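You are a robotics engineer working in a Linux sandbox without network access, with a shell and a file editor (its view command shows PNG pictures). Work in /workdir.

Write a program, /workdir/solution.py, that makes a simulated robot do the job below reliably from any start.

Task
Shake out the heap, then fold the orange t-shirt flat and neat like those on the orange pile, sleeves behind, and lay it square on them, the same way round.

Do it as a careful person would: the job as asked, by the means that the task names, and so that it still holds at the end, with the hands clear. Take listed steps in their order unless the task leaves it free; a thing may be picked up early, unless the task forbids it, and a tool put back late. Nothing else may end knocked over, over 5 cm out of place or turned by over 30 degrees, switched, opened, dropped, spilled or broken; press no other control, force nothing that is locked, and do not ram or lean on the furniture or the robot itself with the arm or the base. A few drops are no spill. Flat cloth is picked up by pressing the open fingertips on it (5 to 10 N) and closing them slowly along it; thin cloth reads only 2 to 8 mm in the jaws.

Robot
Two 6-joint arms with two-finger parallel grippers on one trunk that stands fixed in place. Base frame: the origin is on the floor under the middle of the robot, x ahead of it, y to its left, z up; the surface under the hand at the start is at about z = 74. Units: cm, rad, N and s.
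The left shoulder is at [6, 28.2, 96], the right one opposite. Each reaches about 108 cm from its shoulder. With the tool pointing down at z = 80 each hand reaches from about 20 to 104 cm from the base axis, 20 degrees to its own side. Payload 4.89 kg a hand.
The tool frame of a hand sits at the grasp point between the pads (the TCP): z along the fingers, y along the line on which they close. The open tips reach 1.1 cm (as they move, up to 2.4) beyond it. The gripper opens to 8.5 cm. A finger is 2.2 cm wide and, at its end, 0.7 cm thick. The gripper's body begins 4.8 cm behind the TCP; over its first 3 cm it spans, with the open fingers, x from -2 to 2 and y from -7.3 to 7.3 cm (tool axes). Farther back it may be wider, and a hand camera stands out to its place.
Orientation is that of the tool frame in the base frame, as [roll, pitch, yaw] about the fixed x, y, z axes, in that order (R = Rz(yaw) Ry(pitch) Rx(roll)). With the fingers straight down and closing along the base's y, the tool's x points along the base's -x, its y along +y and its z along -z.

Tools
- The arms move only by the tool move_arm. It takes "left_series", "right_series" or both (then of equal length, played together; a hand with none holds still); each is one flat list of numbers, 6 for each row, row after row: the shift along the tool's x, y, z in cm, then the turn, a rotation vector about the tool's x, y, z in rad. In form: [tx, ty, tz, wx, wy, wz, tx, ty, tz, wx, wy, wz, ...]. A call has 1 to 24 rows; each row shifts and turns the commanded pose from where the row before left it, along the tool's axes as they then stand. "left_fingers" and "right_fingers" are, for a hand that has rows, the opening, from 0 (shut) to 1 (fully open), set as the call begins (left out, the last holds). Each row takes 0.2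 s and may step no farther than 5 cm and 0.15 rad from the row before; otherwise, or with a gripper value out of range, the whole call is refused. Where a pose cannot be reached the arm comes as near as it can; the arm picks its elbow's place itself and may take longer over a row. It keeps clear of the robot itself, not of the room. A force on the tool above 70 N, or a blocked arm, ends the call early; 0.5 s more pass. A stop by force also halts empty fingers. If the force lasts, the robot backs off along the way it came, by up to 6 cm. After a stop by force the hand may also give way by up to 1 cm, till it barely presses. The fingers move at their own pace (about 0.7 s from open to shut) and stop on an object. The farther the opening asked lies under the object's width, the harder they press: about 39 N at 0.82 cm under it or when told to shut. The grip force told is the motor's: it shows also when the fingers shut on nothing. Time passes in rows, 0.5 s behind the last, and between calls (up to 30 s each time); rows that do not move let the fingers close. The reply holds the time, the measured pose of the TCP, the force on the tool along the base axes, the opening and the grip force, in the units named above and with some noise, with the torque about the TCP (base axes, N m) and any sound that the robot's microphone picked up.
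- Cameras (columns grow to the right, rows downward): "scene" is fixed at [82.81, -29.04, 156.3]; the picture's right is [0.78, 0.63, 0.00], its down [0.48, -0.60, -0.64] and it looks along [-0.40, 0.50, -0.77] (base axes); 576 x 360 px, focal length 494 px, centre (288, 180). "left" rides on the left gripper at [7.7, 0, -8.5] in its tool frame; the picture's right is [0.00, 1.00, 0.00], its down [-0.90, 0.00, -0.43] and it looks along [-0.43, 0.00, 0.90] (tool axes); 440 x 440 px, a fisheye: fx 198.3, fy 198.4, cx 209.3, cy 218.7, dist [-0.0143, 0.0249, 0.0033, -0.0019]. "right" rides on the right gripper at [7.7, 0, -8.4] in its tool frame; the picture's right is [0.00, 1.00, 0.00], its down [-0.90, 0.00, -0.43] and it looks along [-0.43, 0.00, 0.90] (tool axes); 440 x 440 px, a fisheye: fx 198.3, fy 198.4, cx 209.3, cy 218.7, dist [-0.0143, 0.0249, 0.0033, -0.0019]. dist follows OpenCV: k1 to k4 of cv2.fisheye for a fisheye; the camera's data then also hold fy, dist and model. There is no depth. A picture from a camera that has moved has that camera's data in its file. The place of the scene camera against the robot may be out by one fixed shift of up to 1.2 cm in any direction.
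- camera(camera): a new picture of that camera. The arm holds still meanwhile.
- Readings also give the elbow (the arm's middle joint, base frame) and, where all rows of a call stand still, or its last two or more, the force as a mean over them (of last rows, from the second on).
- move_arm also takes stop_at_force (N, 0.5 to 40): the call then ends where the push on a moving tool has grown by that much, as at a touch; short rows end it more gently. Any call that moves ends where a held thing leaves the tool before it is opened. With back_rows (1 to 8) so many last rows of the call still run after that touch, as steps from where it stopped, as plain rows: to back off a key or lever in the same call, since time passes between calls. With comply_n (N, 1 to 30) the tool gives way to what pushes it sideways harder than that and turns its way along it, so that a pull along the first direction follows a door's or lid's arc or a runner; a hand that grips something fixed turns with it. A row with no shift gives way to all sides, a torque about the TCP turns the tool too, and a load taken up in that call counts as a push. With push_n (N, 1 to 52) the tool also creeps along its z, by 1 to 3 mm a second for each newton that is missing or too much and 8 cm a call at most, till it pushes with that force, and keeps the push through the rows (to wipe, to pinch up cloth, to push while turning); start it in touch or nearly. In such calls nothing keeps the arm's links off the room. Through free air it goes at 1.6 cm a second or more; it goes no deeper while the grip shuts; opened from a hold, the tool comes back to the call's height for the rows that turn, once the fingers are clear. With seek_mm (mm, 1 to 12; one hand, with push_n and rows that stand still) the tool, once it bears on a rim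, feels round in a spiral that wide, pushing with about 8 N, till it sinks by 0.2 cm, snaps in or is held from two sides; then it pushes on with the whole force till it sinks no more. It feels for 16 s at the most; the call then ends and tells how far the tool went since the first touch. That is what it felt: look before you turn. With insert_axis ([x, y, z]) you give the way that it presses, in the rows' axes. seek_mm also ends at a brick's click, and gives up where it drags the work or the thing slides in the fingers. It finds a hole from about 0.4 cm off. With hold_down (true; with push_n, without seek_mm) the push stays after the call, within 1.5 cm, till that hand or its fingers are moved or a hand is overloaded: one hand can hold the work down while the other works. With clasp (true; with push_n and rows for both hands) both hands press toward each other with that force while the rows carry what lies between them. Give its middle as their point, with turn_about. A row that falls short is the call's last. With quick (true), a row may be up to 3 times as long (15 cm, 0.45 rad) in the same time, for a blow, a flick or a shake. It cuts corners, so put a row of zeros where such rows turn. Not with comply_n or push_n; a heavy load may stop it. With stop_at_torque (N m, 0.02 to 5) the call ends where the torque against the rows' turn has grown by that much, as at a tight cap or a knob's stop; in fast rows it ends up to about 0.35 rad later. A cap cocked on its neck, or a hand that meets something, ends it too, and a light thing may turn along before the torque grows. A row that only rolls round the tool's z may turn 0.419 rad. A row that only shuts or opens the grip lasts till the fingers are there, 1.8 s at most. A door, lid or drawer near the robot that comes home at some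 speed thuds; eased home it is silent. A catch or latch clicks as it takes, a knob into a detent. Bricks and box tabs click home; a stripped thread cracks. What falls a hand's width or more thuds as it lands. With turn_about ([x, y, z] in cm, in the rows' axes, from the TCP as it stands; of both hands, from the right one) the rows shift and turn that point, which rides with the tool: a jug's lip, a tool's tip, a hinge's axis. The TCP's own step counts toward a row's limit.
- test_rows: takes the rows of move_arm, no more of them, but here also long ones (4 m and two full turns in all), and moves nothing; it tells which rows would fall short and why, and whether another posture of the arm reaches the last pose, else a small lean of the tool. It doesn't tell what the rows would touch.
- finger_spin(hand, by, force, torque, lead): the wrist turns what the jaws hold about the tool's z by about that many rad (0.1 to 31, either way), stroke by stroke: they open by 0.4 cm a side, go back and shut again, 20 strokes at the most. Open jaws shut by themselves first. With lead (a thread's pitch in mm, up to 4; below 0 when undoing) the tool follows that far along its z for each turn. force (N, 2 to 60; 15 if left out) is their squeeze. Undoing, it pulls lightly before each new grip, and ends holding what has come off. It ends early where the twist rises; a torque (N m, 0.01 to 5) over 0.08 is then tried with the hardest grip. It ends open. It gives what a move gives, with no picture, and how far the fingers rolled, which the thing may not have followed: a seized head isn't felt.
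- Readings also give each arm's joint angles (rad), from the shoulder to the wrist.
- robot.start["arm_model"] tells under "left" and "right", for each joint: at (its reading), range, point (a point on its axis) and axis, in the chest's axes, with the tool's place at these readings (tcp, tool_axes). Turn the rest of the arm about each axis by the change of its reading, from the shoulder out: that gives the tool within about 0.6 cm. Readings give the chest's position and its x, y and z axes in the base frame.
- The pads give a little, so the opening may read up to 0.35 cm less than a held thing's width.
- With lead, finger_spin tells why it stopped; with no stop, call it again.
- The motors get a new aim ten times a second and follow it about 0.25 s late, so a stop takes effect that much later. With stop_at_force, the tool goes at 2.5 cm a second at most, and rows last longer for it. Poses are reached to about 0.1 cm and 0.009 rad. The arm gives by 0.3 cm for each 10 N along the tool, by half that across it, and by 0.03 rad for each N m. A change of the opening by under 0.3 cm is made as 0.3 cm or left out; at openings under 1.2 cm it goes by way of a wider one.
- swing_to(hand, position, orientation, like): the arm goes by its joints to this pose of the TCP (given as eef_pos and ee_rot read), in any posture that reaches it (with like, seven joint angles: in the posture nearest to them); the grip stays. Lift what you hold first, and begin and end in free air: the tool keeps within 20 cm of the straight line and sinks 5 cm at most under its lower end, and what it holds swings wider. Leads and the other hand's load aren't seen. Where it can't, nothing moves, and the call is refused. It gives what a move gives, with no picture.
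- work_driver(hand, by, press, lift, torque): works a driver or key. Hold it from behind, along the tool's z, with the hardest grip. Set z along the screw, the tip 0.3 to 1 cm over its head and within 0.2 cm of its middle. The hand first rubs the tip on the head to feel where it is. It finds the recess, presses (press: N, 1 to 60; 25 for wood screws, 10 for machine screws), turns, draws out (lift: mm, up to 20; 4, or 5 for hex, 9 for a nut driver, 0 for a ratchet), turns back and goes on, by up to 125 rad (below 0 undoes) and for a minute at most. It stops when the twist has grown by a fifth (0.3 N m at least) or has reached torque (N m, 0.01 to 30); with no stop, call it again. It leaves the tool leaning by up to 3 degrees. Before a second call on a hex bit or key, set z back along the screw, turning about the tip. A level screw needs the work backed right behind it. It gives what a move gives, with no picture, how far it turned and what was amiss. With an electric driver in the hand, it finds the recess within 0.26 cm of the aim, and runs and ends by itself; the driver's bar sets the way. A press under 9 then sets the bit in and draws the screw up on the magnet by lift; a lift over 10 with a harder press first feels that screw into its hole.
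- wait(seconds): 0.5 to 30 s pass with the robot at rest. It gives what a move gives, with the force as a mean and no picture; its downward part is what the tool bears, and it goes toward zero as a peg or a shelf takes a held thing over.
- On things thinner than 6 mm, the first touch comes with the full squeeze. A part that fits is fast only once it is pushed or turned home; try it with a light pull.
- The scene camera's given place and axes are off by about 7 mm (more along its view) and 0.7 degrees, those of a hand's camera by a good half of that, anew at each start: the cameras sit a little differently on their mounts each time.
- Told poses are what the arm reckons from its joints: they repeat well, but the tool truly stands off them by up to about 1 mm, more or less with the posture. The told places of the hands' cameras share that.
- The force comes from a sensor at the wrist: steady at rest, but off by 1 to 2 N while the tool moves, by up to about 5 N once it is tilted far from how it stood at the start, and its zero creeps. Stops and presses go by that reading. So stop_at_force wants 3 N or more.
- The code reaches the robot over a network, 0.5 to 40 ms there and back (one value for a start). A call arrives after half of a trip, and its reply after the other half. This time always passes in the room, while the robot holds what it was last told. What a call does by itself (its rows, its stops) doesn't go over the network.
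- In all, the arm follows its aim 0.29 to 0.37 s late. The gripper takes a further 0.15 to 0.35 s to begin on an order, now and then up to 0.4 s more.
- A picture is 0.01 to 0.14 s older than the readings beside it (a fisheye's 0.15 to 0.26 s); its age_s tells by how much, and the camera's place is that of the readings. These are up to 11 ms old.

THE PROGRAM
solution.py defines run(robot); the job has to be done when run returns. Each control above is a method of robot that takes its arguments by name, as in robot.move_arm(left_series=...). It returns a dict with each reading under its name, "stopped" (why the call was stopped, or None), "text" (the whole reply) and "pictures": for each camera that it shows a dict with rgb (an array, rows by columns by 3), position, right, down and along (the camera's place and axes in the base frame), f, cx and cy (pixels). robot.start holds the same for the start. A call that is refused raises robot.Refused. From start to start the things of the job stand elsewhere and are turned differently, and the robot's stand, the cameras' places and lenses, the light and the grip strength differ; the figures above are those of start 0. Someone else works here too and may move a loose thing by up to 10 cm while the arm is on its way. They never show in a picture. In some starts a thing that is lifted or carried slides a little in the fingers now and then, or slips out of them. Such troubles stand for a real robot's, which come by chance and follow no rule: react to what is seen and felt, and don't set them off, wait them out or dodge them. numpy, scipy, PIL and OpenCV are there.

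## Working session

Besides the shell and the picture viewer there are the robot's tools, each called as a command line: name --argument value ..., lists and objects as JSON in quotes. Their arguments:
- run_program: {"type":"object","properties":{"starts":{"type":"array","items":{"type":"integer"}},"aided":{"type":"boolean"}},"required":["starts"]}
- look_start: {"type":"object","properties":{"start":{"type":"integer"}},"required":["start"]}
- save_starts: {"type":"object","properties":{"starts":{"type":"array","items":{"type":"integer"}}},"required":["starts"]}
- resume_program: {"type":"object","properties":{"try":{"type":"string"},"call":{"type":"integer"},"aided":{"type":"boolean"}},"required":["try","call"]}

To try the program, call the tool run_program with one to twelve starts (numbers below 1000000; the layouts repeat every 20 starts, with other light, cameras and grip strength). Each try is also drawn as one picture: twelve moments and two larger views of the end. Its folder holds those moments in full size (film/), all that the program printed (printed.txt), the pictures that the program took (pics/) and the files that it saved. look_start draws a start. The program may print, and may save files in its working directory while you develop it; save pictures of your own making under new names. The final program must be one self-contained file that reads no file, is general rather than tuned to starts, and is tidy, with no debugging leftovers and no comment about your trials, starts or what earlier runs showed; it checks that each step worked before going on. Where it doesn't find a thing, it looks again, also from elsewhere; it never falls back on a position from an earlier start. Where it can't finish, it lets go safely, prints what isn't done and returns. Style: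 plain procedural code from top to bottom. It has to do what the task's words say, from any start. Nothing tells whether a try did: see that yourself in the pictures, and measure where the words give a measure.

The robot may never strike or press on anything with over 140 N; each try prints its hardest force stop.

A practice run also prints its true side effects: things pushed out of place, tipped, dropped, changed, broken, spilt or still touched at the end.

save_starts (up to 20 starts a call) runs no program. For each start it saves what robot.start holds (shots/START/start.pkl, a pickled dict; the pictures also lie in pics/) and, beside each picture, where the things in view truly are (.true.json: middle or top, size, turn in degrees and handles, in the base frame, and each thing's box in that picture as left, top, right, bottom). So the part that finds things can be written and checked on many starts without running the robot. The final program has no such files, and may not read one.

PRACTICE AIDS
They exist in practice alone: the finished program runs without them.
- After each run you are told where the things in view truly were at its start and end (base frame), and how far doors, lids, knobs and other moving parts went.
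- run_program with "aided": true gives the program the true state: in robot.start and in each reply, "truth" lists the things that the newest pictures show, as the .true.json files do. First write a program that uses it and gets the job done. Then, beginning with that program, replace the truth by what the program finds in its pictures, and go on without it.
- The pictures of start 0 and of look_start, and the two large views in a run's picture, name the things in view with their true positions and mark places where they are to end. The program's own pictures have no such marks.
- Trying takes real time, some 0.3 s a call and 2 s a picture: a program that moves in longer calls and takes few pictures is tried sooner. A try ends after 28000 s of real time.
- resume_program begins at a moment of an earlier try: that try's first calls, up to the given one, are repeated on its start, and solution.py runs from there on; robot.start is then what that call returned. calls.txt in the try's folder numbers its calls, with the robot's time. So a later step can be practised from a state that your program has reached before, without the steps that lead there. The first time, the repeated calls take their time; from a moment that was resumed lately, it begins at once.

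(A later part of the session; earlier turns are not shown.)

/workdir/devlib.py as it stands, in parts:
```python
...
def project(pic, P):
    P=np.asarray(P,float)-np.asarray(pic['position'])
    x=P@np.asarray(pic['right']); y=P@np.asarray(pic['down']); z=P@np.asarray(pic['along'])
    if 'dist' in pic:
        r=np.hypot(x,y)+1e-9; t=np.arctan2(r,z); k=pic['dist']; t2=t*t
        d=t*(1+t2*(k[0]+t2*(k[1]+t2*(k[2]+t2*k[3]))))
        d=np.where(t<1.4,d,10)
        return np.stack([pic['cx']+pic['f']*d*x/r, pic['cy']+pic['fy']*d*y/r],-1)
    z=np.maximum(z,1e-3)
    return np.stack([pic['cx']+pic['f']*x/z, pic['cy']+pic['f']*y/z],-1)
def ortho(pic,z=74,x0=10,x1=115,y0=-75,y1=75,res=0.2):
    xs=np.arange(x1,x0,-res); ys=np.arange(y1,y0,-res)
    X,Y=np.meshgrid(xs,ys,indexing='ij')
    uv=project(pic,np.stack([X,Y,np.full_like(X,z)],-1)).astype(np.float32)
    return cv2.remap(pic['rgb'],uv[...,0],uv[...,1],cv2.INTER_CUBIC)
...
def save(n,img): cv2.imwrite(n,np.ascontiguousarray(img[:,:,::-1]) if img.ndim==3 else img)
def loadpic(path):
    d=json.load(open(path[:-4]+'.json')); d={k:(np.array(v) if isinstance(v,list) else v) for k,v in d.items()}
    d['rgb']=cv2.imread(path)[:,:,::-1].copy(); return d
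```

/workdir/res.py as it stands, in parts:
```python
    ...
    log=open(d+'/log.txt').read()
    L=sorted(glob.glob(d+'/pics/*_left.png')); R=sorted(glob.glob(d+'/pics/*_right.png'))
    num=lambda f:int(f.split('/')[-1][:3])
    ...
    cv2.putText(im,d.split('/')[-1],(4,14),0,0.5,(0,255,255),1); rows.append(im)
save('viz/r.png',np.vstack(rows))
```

View /workdir/viz/s.png

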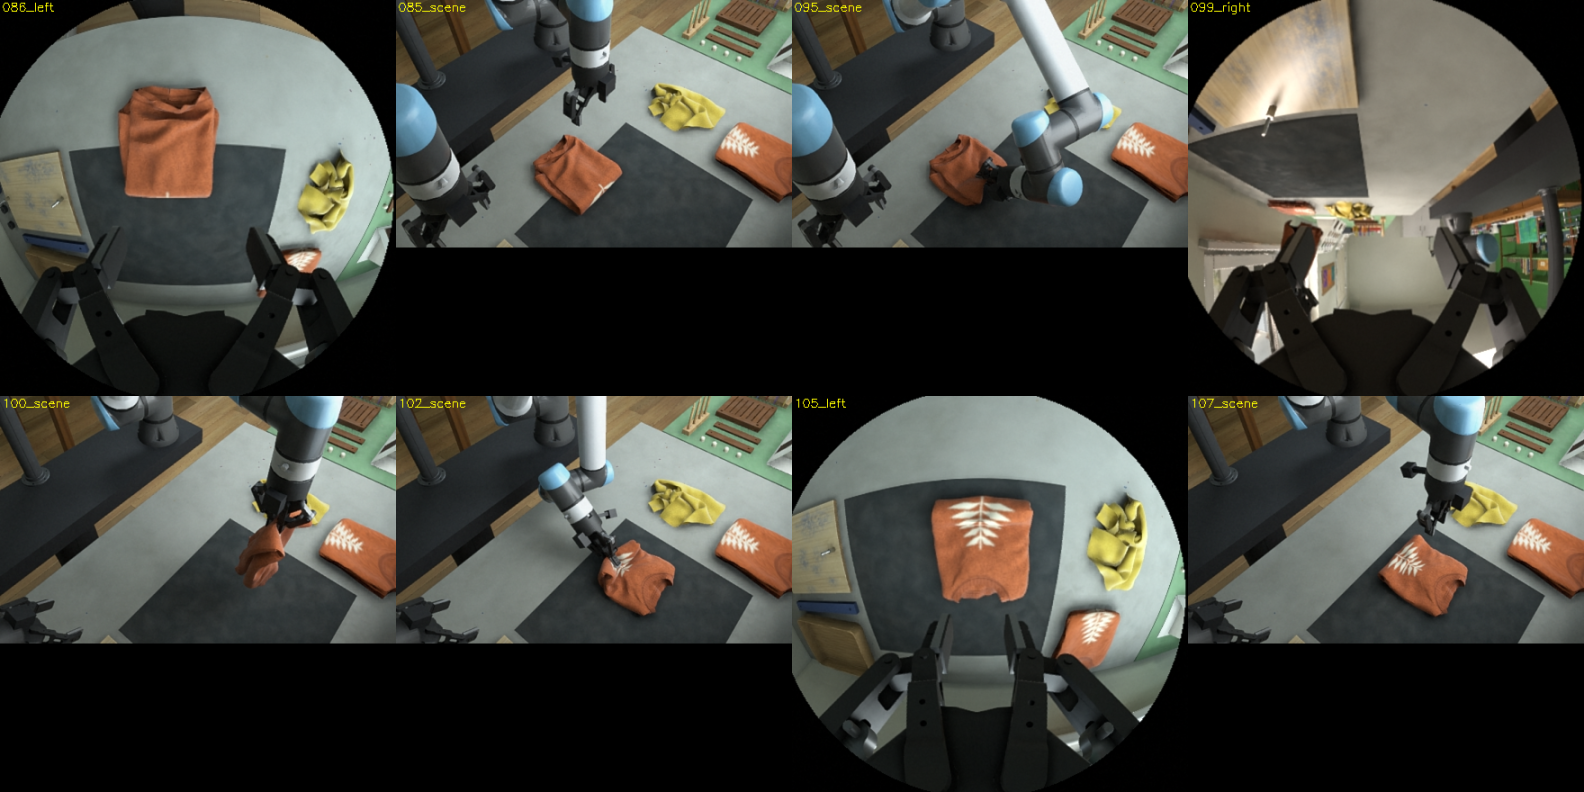

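```bash
cd /workdir && grep -n "pitch\|tool_down\|move\|glide\|go(" e7.py | tail -30; for s in 0 7 4 13 16; do echo "== $s"; grep -A9 "fit hem" runs/021_start$s/log.txt | cut -c1-170 | head -9; done; echo; grep -A12 "fit hem" runs/019_start0/log.txt | cut -c1-170; grep -A14 "fit hem" runs/020_start11/log.txt | cut -c1-170
```

```text
16:    go({"left": [low(x1 + 2, 84), low(x1 + 2, 75.5), low(x1 + 2, 74.2)]}, {"left": gap / 8.5})
18:    go({"left": [low(x1 + 1.5, 74.0)]})
20:    go({"left": [low(x1 - 3, 74.05)]}, step=1.0)
23:    go({"left": [(S["aim"]["left"][0] + (0, 0, 0.3), None)]}, {"left": 0}, step=0.06)
27:    go({"left": [((p[0] - 4, ym, 88), R(-30)), ((p[0] - 10, ym, 96), R(-10)), ((p[0] - 10, ym, 104), R(0)), ((68, ym + 8, 104), R(0))], "right": [((45, -25, 92), down(90, 50))] * 4}, step=3)
30:    go({"left": [((76, ym + 8, 97), R(25)), ((70, ym + 8, 90), R(40)), ((58, ym + 8, 80), R(48)), ((55, ym + 8, 77.5), R(48))]}, step=2.5)
34:    go({"left": [((49, ym + 8, 78), None), ((47, ym + 8, 86), None), ((62, ym + 8, 100), down())]})
== 0
  fit hem [32.49  7.87  0.   16.06] neck shift [ 0.81 -0.88] misfit 0.15
  down t=58.9 l [33.96, 17.9, 76.62] F[0.2, -0.1, 1.6] gap 4.25 r [71.65, 17.23, 76.6] F[-1.3, 0.7, 7.0] gap 4.25
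  shut t=64.6 l [33.92, 17.89, 76.74] F[0.2, -0.2, 6.5] gap 0.48 r [71.69, 17.24, 76.8] F[0.0, -0.1, 6.4] gap 0.44
  lifted t=68.5 l [60.01, 28.01, 116.41] F[-0.3, -1.3, -0.2] gap 0.44 r [60.1, -12.07, 116.48] F[-1.4, 1.0, 0.6] gap 0.41
       [[61.4, 28.5, 109.5], [58.6, 27.7, 91.1], [58.1, -4.2, 83.4], [62.5, -5.4, 103.1]] neck [59.9, -13.5, 106.8] open 0.13 top 116.8
  shaken t=71.0 l [60.0, 27.99, 116.37] F[-0.3, -1.1, -0.2] gap 0.44 r [60.07, -12.07, 116.43] F[-0.8, 0.8, -0.2] gap 0.41
       [[61.5, 28.4, 109.4], [59.4, 28.0, 91.1], [55.4, -4.3, 83.4], [62.2, -5.6, 102.9]] neck [60.2, -13.3, 106.6] open 0.16 top 116.7
  side1 t=80.9 l [62.54, 20.95, 111.8] F[-0.2, -0.4, 0.1] gap 8.47 r [62.57, -5.01, 111.85] F[-0.9, 1.0, 0.5] gap 8.51
       [[46.5, 28.9, 74.9], [63.1, 28.4, 74.6], [70.2, -3.6, 74.5], [54.1, -5.4, 75.5]] neck [48.8, -13.5, 74.4] open 0.71 top 77.0
== 7
  fit hem [76.34  8.85 -3.13 15.65] neck shift [-1.05 -0.98] misfit 0.20
  down t=64.0 l [74.93, -1.08, 76.78] F[0.0, -0.2, 9.1] gap 4.24 r [38.67, -0.76, 76.58] F[0.6, 0.8, 1.5] gap 4.16
  shut t=69.7 l [74.95, -1.05, 77.02] F[0.4, 0.5, 6.0] gap 0.60 r [38.69, -0.69, 76.7] F[0.1, 0.1, 6.1] gap 0.28
  lifted t=73.7 l [60.16, 27.2, 116.36] F[0.4, -1.8, -1.4] gap 0.36 r [59.84, -11.09, 116.34] F[-1.5, -0.1, -0.8] gap 0.28
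       [[63.8, 28.2, 113.2], [56.0, 28.4, 91.2], [58.6, -2.1, 81.8], [63.9, -4.6, 105.0]] neck [61.6, -11.3, 104.3] open 0.18 top 116.3
  shaken t=76.2 l [60.09, 27.21, 116.36] F[0.2, -2.9, -1.5] gap 0.36 r [59.78, -11.14, 116.37] F[-0.7, 0.6, -1.4] gap 0.28
       [[63.7, 28.4, 113.0], [60.4, 28.8, 90.9], [55.0, -1.7, 82.2], [62.4, -4.9, 104.7]] neck [61.8, -11.1, 104.3] open 0.19 top 116.3
  side1 t=86.2 l [62.59, 21.09, 111.75] F[0.7, -0.2, -0.5] gap 8.52 r [62.34, -5.0, 111.78] F[-0.4, 0.0, 0.1] gap 8.52
       [[44.5, 28.1, 77.7], [60.0, 29.1, 74.4], [72.4, -2.0, 75.0], [51.7, -5.0, 75.1]] neck [50.6, -11.3, 74.2] open 0.68 top 77.8
== 4
  fit hem [80.85  4.42  3.05 16.01] neck shift [-1.27  0.42] misfit 0.32
  down t=111.9 l [78.49, -5.41, 76.68] F[-1.6, 0.1, 6.5] gap 4.20 r [42.64, -2.53, 76.56] F[0.1, -0.4, 1.7] gap 4.24
  shut t=117.6 l [78.51, -5.42, 76.88] F[-0.4, -1.5, 5.1] gap 0.40 r [42.63, -2.49, 76.7] F[-1.3, -0.3, 5.7] gap 0.36
  lifted t=121.7 l [59.94, 23.23, 116.24] F[-0.3, -0.7, -0.9] gap 0.40 r [60.0, -15.46, 116.21] F[0.5, 0.1, 0.7] gap 0.32
       [[62.6, 23.5, 111.9], [55.6, 23.9, 92.6], [61.1, -6.0, 80.8], [63.2, -9.7, 103.8]] neck [61.1, -16.4, 103.8] open 0.16 top 116.3
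  shaken t=124.2 l [59.91, 23.22, 116.22] F[-0.7, -0.7, -0.7] gap 0.40 r [60.0, -15.44, 116.22] F[0.6, -0.9, 0.5] gap 0.32
       [[62.5, 23.7, 112.0], [60.9, 24.9, 92.3], [56.4, -5.7, 81.0], [62.7, -9.9, 103.5]] neck [58.5, -16.4, 103.8] open 0.17 top 116.3
  side1 t=134.8 l [62.44, 16.92, 111.68] F[-0.3, -0.3, -0.7] gap 8.52 r [62.53, -9.22, 111.65] F[-0.1, -0.1, 0.0] gap 8.52
       [[44.8, 24.3, 75.4], [62.3, 24.8, 74.4], [74.0, -6.7, 74.9], [53.0, -10.4, 75.6]] neck [50.9, -16.9, 74.2] open 0.75 top 76.5
== 13
  fit hem [78.79  8.98  3.13 15.78] neck shift [ 0.84 -0.1 ] misfit 0.29
  down t=63.8 l [77.17, -1.0, 76.56] F[-0.2, -0.3, 3.0] gap 4.19 r [38.98, -0.55, 76.7] F[-0.1, -0.4, 0.3] gap 4.19
  shut t=69.5 l [77.22, -1.05, 76.71] F[-1.0, 0.5, 6.4] gap 0.45 r [39.02, -0.53, 76.68] F[-0.3, 1.2, 6.2] gap 0.51
  lifted t=73.3 l [59.92, 29.21, 116.44] F[0.0, -1.4, 0.7] gap 0.38 r [59.83, -11.07, 116.47] F[0.7, -0.6, -0.2] gap 0.29
       [[61.0, 28.4, 111.9], [55.5, 28.4, 91.4], [59.0, -3.1, 81.4], [64.0, -3.4, 104.9]] neck [59.9, -11.3, 104.8] open 0.17 top 116.5
  shaken t=75.7 l [59.99, 29.29, 116.5] F[-0.1, -0.8, 0.2] gap 0.38 r [59.91, -11.1, 116.4] F[0.4, -0.5, -0.6] gap 0.29
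       [[61.1, 28.5, 111.7], [55.7, 29.3, 91.4], [53.2, -2.0, 82.1], [64.1, -4.2, 104.2]] neck [59.2, -11.2, 104.7] open 0.22 top 116.4
  side1 t=85.5 l [62.52, 22.03, 111.85] F[-0.4, -0.5, -0.3] gap 8.51 r [62.39, -3.9, 111.78] F[-0.6, -0.2, -0.9] gap 8.51
       [[44.8, 28.9, 75.2], [62.7, 29.8, 74.4], [72.8, -3.1, 75.0], [52.8, -4.4, 75.1]] neck [50.1, -11.9, 74.4] open 0.73 top 76.9
== 16
  fit hem [ 3.481e+01  1.336e+01 -2.000e-02  1.609e+01] neck shift [1.71 0.11] misfit 0.20
  down t=62.2 l [36.1, 23.41, 76.67] F[-0.6, -0.7, -0.5] gap 4.24 r [74.13, 22.69, 76.76] F[-0.1, 0.3, 6.6] gap 4.29
  shut t=65.3 l [36.15, 23.32, 76.73] F[-0.1, 0.3, 5.5] gap 0.32 r [74.08, 22.65, 76.95] F[0.7, 1.3, 6.9] gap 0.35
  lifted t=69.2 l [59.99, 33.59, 116.27] F[0.2, -2.6, 1.7] gap 0.32 r [60.05, -7.38, 116.33] F[0.7, 0.9, -1.3] gap 0.32
       [[61.5, 32.4, 110.7], [59.4, 32.1, 90.4], [55.4, -0.1, 83.1], [62.5, -0.3, 104.4]] neck [62.2, -8.1, 106.8] open 0.15 top 116.9
  shaken t=72.5 l [60.04, 33.62, 116.42] F[0.0, -2.4, 0.2] gap 0.32 r [60.0, -7.4, 116.32] F[0.1, 0.5, -1.4] gap 0.32
       [[61.2, 32.5, 110.8], [57.3, 32.2, 90.6], [53.2, -0.1, 83.4], [61.9, -0.5, 104.0]] neck [61.7, -7.9, 106.5] open 0.19 top 116.9
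  side1 t=83.7 l [62.52, 26.24, 111.76] F[-0.4, 0.5, -0.6] gap 8.51 r [62.53, -0.05, 111.68] F[-0.3, -0.1, -0.1] gap 8.51
       [[45.1, 32.6, 74.7], [63.3, 32.4, 74.4], [69.7, 1.1, 74.3], [53.2, -1.0, 75.0]] neck [48.0, -9.3, 74.2] open 0.73 top 77.0

  fit hem [3.179e+01 8.190e+00 2.000e-02 1.596e+01] neck shift [ 1.14 -0.45] misfit 0.20
  down t=63.0 l [33.4, -1.08, 76.68] F[0.2, -0.1, 0.8] gap 4.25 r [72.3, -0.52, 76.77] F[-0.3, -0.4, 1.4] gap 4.25
  shut t=68.7 l [33.44, -1.04, 76.72] F[0.7, -0.9, 4.7] gap 0.33 r [72.32, -0.52, 76.86] F[-0.6, 1.1, 5.6] gap 0.41
  lifted t=72.6 l [47.02, 27.49, 116.47] F[-0.6, -0.9, 0.0] gap 0.33 r [47.17, -11.41, 116.44] F[-1.1, 0.2, 1.2] gap 0.41
       [[48.7, 28.1, 90.9], [44.2, 27.1, 111.7], [44.8, -5.1, 102.5], [46.1, -4.9, 82.8]] neck [47.6, -12.2, 107.5] open 0.15 top 116.4
  half 19.9 pull 1.4
  half 21.6 pull 9.1
  shaken t=76.9 l [47.02, 29.17, 116.46] F[-0.7, -2.1, -0.3] gap 0.33 r [47.16, -13.1, 116.48] F[-1.4, 0.9, 0.0] gap 0.37
       [[48.4, 28.0, 90.5], [44.8, 28.2, 110.8], [44.2, -4.3, 103.4], [46.4, -4.6, 82.8]] neck [47.7, -13.4, 107.0] open 0.12 top 116.4
  side1 t=87.1 l [63.53, 20.87, 111.78] F[-0.1, 0.0, -0.3] gap 8.51 r [63.62, -4.86, 111.87] F[-1.0, -0.4, 0.5] gap 8.51
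       [[44.8, 28.9, 74.3], [63.4, 28.9, 76.0], [56.1, -4.4, 75.9], [36.9, -4.4, 74.1]] neck [60.9, -13.2, 74.4] open 0.74 top 76.5
  fold fit [69.8  28.85 -0.  ] misfit 0.12 neck [1.51 8.56] misfit 0.17
  width 18.0 hem [ 1.8  24.09] tip [33.   33.15] sleeve [32.6  31.46]
  fit hem [77.02  4.57  3.15 15.71] neck shift [-0.69 -0.36] misfit 0.26
  down t=64.1 l [75.66, -4.59, 76.69] F[-1.0, 0.3, 8.3] gap 4.25 r [38.41, -4.53, 76.53] F[-0.8, -0.6, 2.1] gap 4.25
  shut t=69.7 l [75.7, -4.57, 76.89] F[-0.3, -0.7, 5.7] gap 0.48 r [38.46, -4.48, 76.67] F[1.0, -0.4, 5.7] gap 0.29
  lifted t=73.8 l [60.32, 22.61, 116.38] F[-0.3, -0.5, -1.4] gap 0.31 r [60.11, -14.64, 116.26] F[-2.6, 0.9, -3.1] gap 0.24
       [[61.1, 24.1, 109.9], [58.1, 24.3, 92.8], [60.2, -5.9, 81.9], [63.8, -7.4, 102.2]] neck [60.9, -14.6, 106.5] open 0.15 top 116.4
  half 19.0 pull 1.4
  half 20.7 pull 7.5
  shaken t=78.0 l [60.35, 24.31, 116.4] F[-0.3, -1.3, -1.2] gap 0.31 r [60.06, -16.41, 116.27] F[-2.3, 1.8, -4.0] gap 0.24
       [[62.0, 25.1, 109.5], [64.7, 25.4, 92.7], [55.6, -4.7, 82.7], [63.2, -7.0, 102.6]] neck [58.9, -14.8, 106.2] open 0.19 top 116.4
  side1 t=88.4 l [63.67, 17.35, 112.06] F[0.1, 0.2, -0.5] gap 8.52 r [62.61, -9.1, 111.68] F[-0.8, -0.2, 0.4] gap 8.52
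       [[45.1, 25.8, 75.4], [61.0, 26.5, 74.3], [70.8, -6.2, 74.7], [53.7, -7.2, 75.7]] neck [46.7, -14.9, 74.2] open 0.7 top 76.9
  fold fit [3.725e+01 2.642e+01 1.000e-02] misfit 0.25 neck [0.35 7.58] misfit 0.34
  width 18.2 hem [ 1.8  22.72] tip [32.62 33.04] sleeve [32.26 31.41]
  down t=92.0 l [60.52, 24.77, 76.77] F[0.1, 0.3, 0.1] gap 3.67 r [68.96, -5.64, 76.7] F[-1.4, -0.7, 8.4] gap 3.60
  shut t=95.1 l [60.52, 24.76, 76.81] F[-1.0, 0.5, 6.8] gap 0.29 r [68.89, -5.63, 76.82] F[0.1, 0.2, 7.0] gap 0.24
```

```bash
cd /workdir && cat > res0.py <<'E'
"""top view of every look of a run (left camera), small"""
import sys, glob, cv2, numpy as np
from devlib import *
rows=[]
for d in sys.argv[1:]:
    L=sorted(glob.glob(d+'/pics/*_left.png')); R=sorted(glob.glob(d+'/pics/*_right.png'))
    num=lambda f:int(f.split('/')[-1][:3])
    pairs=[l for l in L if num(l)>0 and any(0<num(r)-num(l)<=2 for r in R) and loadpic(l)['along'][2]<-0.85 and loadpic(l)['position'][0]<66]
    ims=[]
    for f in pairs[1:-2]:
        p=loadpic(f); yc=p['position'][1]-13
        ims.append(ortho(p,74.8,28,91,yc-31,yc+32,0.21)[:300,:300])
    im=np.hstack(ims[-5:]); im=cv2.copyMakeBorder(im,0,2,0,max(0,1500-im.shape[1]),0)
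    cv2.putText(im,d.split('/')[-1],(4,14),0,0.5,(0,255,255),1); rows.append(im)
save('viz/r.png',np.vstack(rows))
E
python3 res0.py runs/021_start{0,7,4,13,3,16}
```

```text
(no output)
```

View /workdir/viz/r.png

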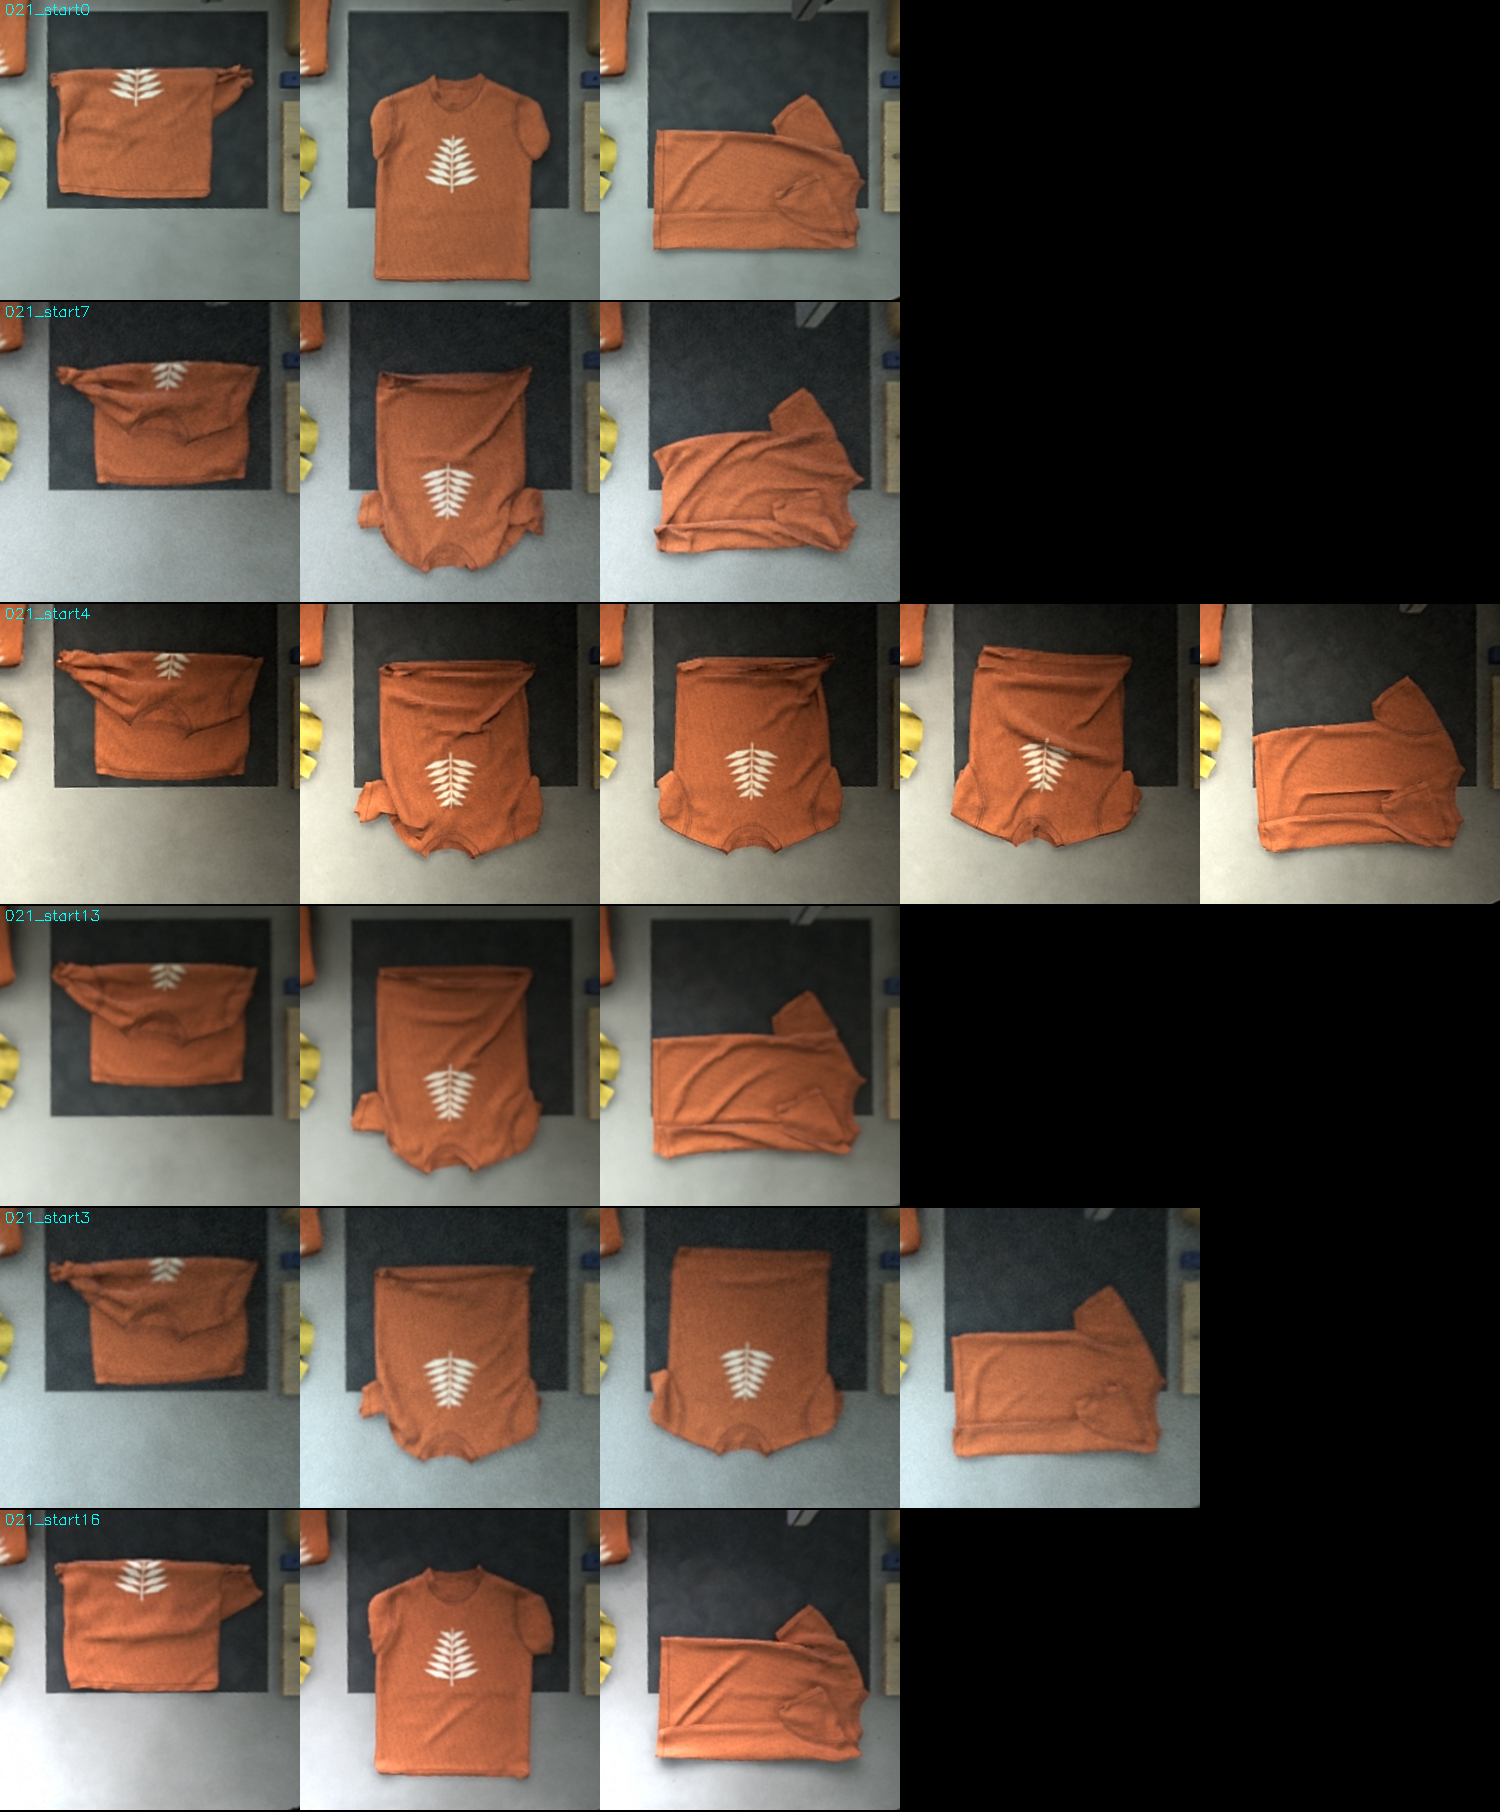

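```bash
cd /workdir && ls runs/021_start{7,4}/pics/*left.png | tr '\n' ' '; grep -B1 -A9 "^HEM" runs/021_start7/log.txt | cut -c1-170 | head -14;  grep -A8 "^HEM" runs/021_start4/log.txt | grep -v "^  *\[\[" | cut -c1-170 | head -34; grep -A8 "^HEM" runs/021_start0/log.txt | cut -c1-170 | head -9
```

```text
runs/021_start4/pics/000_left.png runs/021_start4/pics/003_left.png runs/021_start4/pics/006_left.png runs/021_start4/pics/029_left.png runs/021_start4/pics/047_left.png runs/021_start4/pics/064_left.png runs/021_start4/pics/080_left.png runs/021_start4/pics/096_left.png runs/021_start4/pics/109_left.png runs/021_start4/pics/123_left.png runs/021_start4/pics/129_left.png runs/021_start4/pics/132_left.png runs/021_start4/pics/138_left.png runs/021_start4/pics/157_left.png runs/021_start4/pics/160_left.png runs/021_start7/pics/000_left.png runs/021_start7/pics/003_left.png runs/021_start7/pics/006_left.png runs/021_start7/pics/029_left.png runs/021_start7/pics/047_left.png runs/021_start7/pics/062_left.png runs/021_start7/pics/077_left.png runs/021_start7/pics/091_left.png runs/021_start7/pics/097_left.png runs/021_start7/pics/101_left.png runs/021_start7/pics/107_left.png runs/021_start7/pics/126_left.png runs/021_start7/pics/130_left.png   print 27.69
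HEM [54.    4.38] [1.   0.03] False 15.7
  down t=39.8 l [54.77, 18.77, 76.7] F[0.4, -0.5, 6.2] gap 4.28 r [55.75, -9.78, 76.67] F[-0.5, 0.1, 4.2] gap 4.24
  shut t=42.0 l [54.8, 18.73, 76.87] F[2.1, 0.0, 7.2] gap 0.24 r [55.78, -9.79, 76.88] F[0.6, 0.7, 7.8] gap 0.24
  lifted t=45.1 l [50.21, 22.45, 126.36] F[1.0, -1.5, -1.1] gap 0.24 r [50.17, -6.26, 126.33] F[-1.8, 0.5, -1.5] gap 0.24
       [[50.1, -5.6, 124.8], [50.2, 22.4, 124.4], [48.7, 24.6, 90.2], [48.8, -6.3, 91.2]] neck [49.4, 7.3, 83.9] open 0.16 top 126.3
  half 14.7 pull 0.9
  half 16.4 pull 4.2
  shaken t=49.6 l [50.21, 24.56, 126.26] F[0.7, -3.3, -1.8] gap 0.24 r [50.14, -8.27, 126.34] F[-2.1, 0.9, -0.8] gap 0.24
       [[50.1, -7.7, 124.8], [50.2, 24.5, 124.4], [46.3, 26.1, 90.6], [45.9, -8.5, 91.3]] neck [46.6, 6.9, 84.6] open 0.14 top 126.2
LOOK area 1267 [0.59, 1.67, 2.08]
--
  print 61.25
HEM [76.62  8.  ] [-1.   -0.02] True 1.09
HEM [54.88  1.  ] [ 1.   -0.01] False 14.76
  down t=38.9 l [56.24, 15.25, 76.72] F[-0.3, -0.2, 6.4] gap 4.28 r [55.86, -13.28, 76.64] F[0.5, -0.2, 5.8] gap 4.20
  shut t=40.4 l [56.3, 15.26, 76.92] F[1.4, 0.0, 7.4] gap 0.24 r [55.92, -13.27, 76.84] F[1.7, -0.7, 6.4] gap 0.24
  lifted t=43.5 l [51.21, 18.33, 126.31] F[-0.5, -0.2, -0.7] gap 0.24 r [51.19, -10.14, 126.41] F[0.7, -1.5, 0.0] gap 0.24
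  half 14.6 pull 1.6
  half 16.3 pull 6.2
  shaken t=47.9 l [51.23, 20.02, 126.34] F[-0.7, -0.9, -0.3] gap 0.24 r [51.15, -11.81, 126.41] F[0.8, 0.1, 0.4] gap 0.24
--
HEM [77.12  3.62] [-1.   -0.01] True 2.34
  down t=61.9 l [76.07, 18.82, 76.78] F[-1.3, -0.9, 5.9] gap 4.28 r [76.58, -11.41, 76.67] F[-1.1, -0.4, 1.9] gap 4.20
  shut t=67.6 l [76.05, 18.82, 76.92] F[-2.2, 0.1, 6.6] gap 0.40 r [76.53, -11.39, 76.74] F[-1.3, 0.1, 5.5] gap 0.24
  lifted t=70.9 l [50.99, 19.13, 126.38] F[-0.6, -0.4, -0.6] gap 0.36 r [51.14, -11.46, 126.43] F[0.7, -1.1, 0.3] gap 0.24
  half 15.5 pull 2.3
  shaken t=74.3 l [50.96, 20.27, 126.35] F[-1.0, -0.7, -0.8] gap 0.36 r [51.15, -12.65, 126.42] F[0.0, 0.0, 0.3] gap 0.24
LOOK area 1321 [1.15, 2.09, 3.03]
--
HEM [78.75  4.  ] [-1.   -0.06] True 1.79
  down t=88.5 l [76.8, 19.21, 76.86] F[-1.2, 0.2, 5.2] gap 4.24 r [78.59, -11.12, 76.77] F[0.2, -0.2, 1.0] gap 4.24
  shut t=90.6 l [76.76, 19.26, 76.95] F[-1.0, 0.6, 5.6] gap 0.40 r [78.56, -11.1, 76.76] F[0.0, -0.2, 4.6] gap 0.24
  lifted t=93.7 l [50.88, 19.32, 126.22] F[-0.8, -0.3, -0.4] gap 0.40 r [50.96, -11.29, 126.27] F[1.2, -1.4, 0.9] gap 0.24
  half 15.6 pull 2.3
  shaken t=97.2 l [50.93, 20.49, 126.26] F[-0.8, -0.9, -0.6] gap 0.40 r [50.96, -12.49, 126.34] F[0.5, 0.0, -0.6] gap 0.24
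LOOK area 1334 [0.61, 2.28, 2.4]
--
HEM [80.62  3.5 ] [-1.    0.07] True 0.94
  fit hem [80.85  4.42  3.05 16.01] neck shift [-1.27  0.42] misfit 0.32
  down t=111.9 l [78.49, -5.41, 76.68] F[-1.6, 0.1, 6.5] gap 4.20 r [42.64, -2.53, 76.56] F[0.1, -0.4, 1.7] gap 4.24
  shut t=117.6 l [78.51, -5.42, 76.88] F[-0.4, -1.5, 5.1] gap 0.40 r [42.63, -2.49, 76.7] F[-1.3, -0.3, 5.7] gap 0.36
  lifted t=121.7 l [59.94, 23.23, 116.24] F[-0.3, -0.7, -0.9] gap 0.40 r [60.0, -15.46, 116.21] F[0.5, 0.1, 0.7] gap 0.32
  shaken t=124.2 l [59.91, 23.22, 116.22] F[-0.7, -0.7, -0.7] gap 0.40 r [60.0, -15.44, 116.22] F[0.6, -0.9, 0.5] gap 0.32
  side1 t=134.8 l [62.44, 16.92, 111.68] F[-0.3, -0.3, -0.7] gap 8.52 r [62.53, -9.22, 111.65] F[-0.1, -0.1, 0.0] gap 8.52
HEM [50.38 11.62] [ 1.   -0.03] True 13.8
  down t=36.5 l [51.99, 25.97, 76.69] F[0.1, 0.3, 6.5] gap 4.25 r [51.08, -2.8, 76.64] F[-1.9, 0.5, 3.1] gap 4.25
  shut t=38.2 l [51.97, 25.98, 76.92] F[1.6, -0.1, 6.2] gap 0.33 r [51.11, -2.78, 76.87] F[0.3, 0.4, 5.9] gap 0.30
  lifted t=41.4 l [60.84, 22.38, 126.44] F[-0.3, -1.3, -0.1] gap 0.33 r [60.98, -6.55, 126.38] F[-1.7, 0.9, -0.5] gap 0.30
       [[61.0, 22.8, 123.7], [61.1, -6.2, 124.4], [63.5, -6.7, 91.8], [62.8, 22.4, 91.3]] neck [61.8, 7.5, 84.1] open 0.16 top 126.9
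  half 14.8 pull 1.3
  half 16.5 pull 7.3
  shaken t=45.7 l [60.87, 24.08, 126.37] F[-0.1, -2.0, -0.5] gap 0.33 r [61.03, -8.16, 126.32] F[-1.5, 1.5, 0.7] gap 0.30
       [[61.0, 24.4, 123.6], [61.2, -7.8, 124.3], [57.1, -7.8, 91.7], [58.0, 24.3, 91.1]] neck [58.0, 7.7, 84.3] open 0.12 top 126.9
```

```bash
cd /workdir && python3 - <<'E'
import glob, cv2, numpy as np
from devlib import *
ims=[]
for d,k in (('021_start7',2),('021_start7',3),('021_start4',4),('021_start4',5),('021_start13',2),('021_start13',3)):
    R=sorted(glob.glob(f'runs/{d}/pics/*_right.png'))
    p=loadpic(R[k]); yc=p['position'][1]+13
    ims.append(ortho(p,75,30,86,yc-28,yc+28,0.1))
save('viz/o.png',np.vstack([np.hstack(ims[:3]),np.hstack(ims[3:])]))
E
```

```text
(no output)
```

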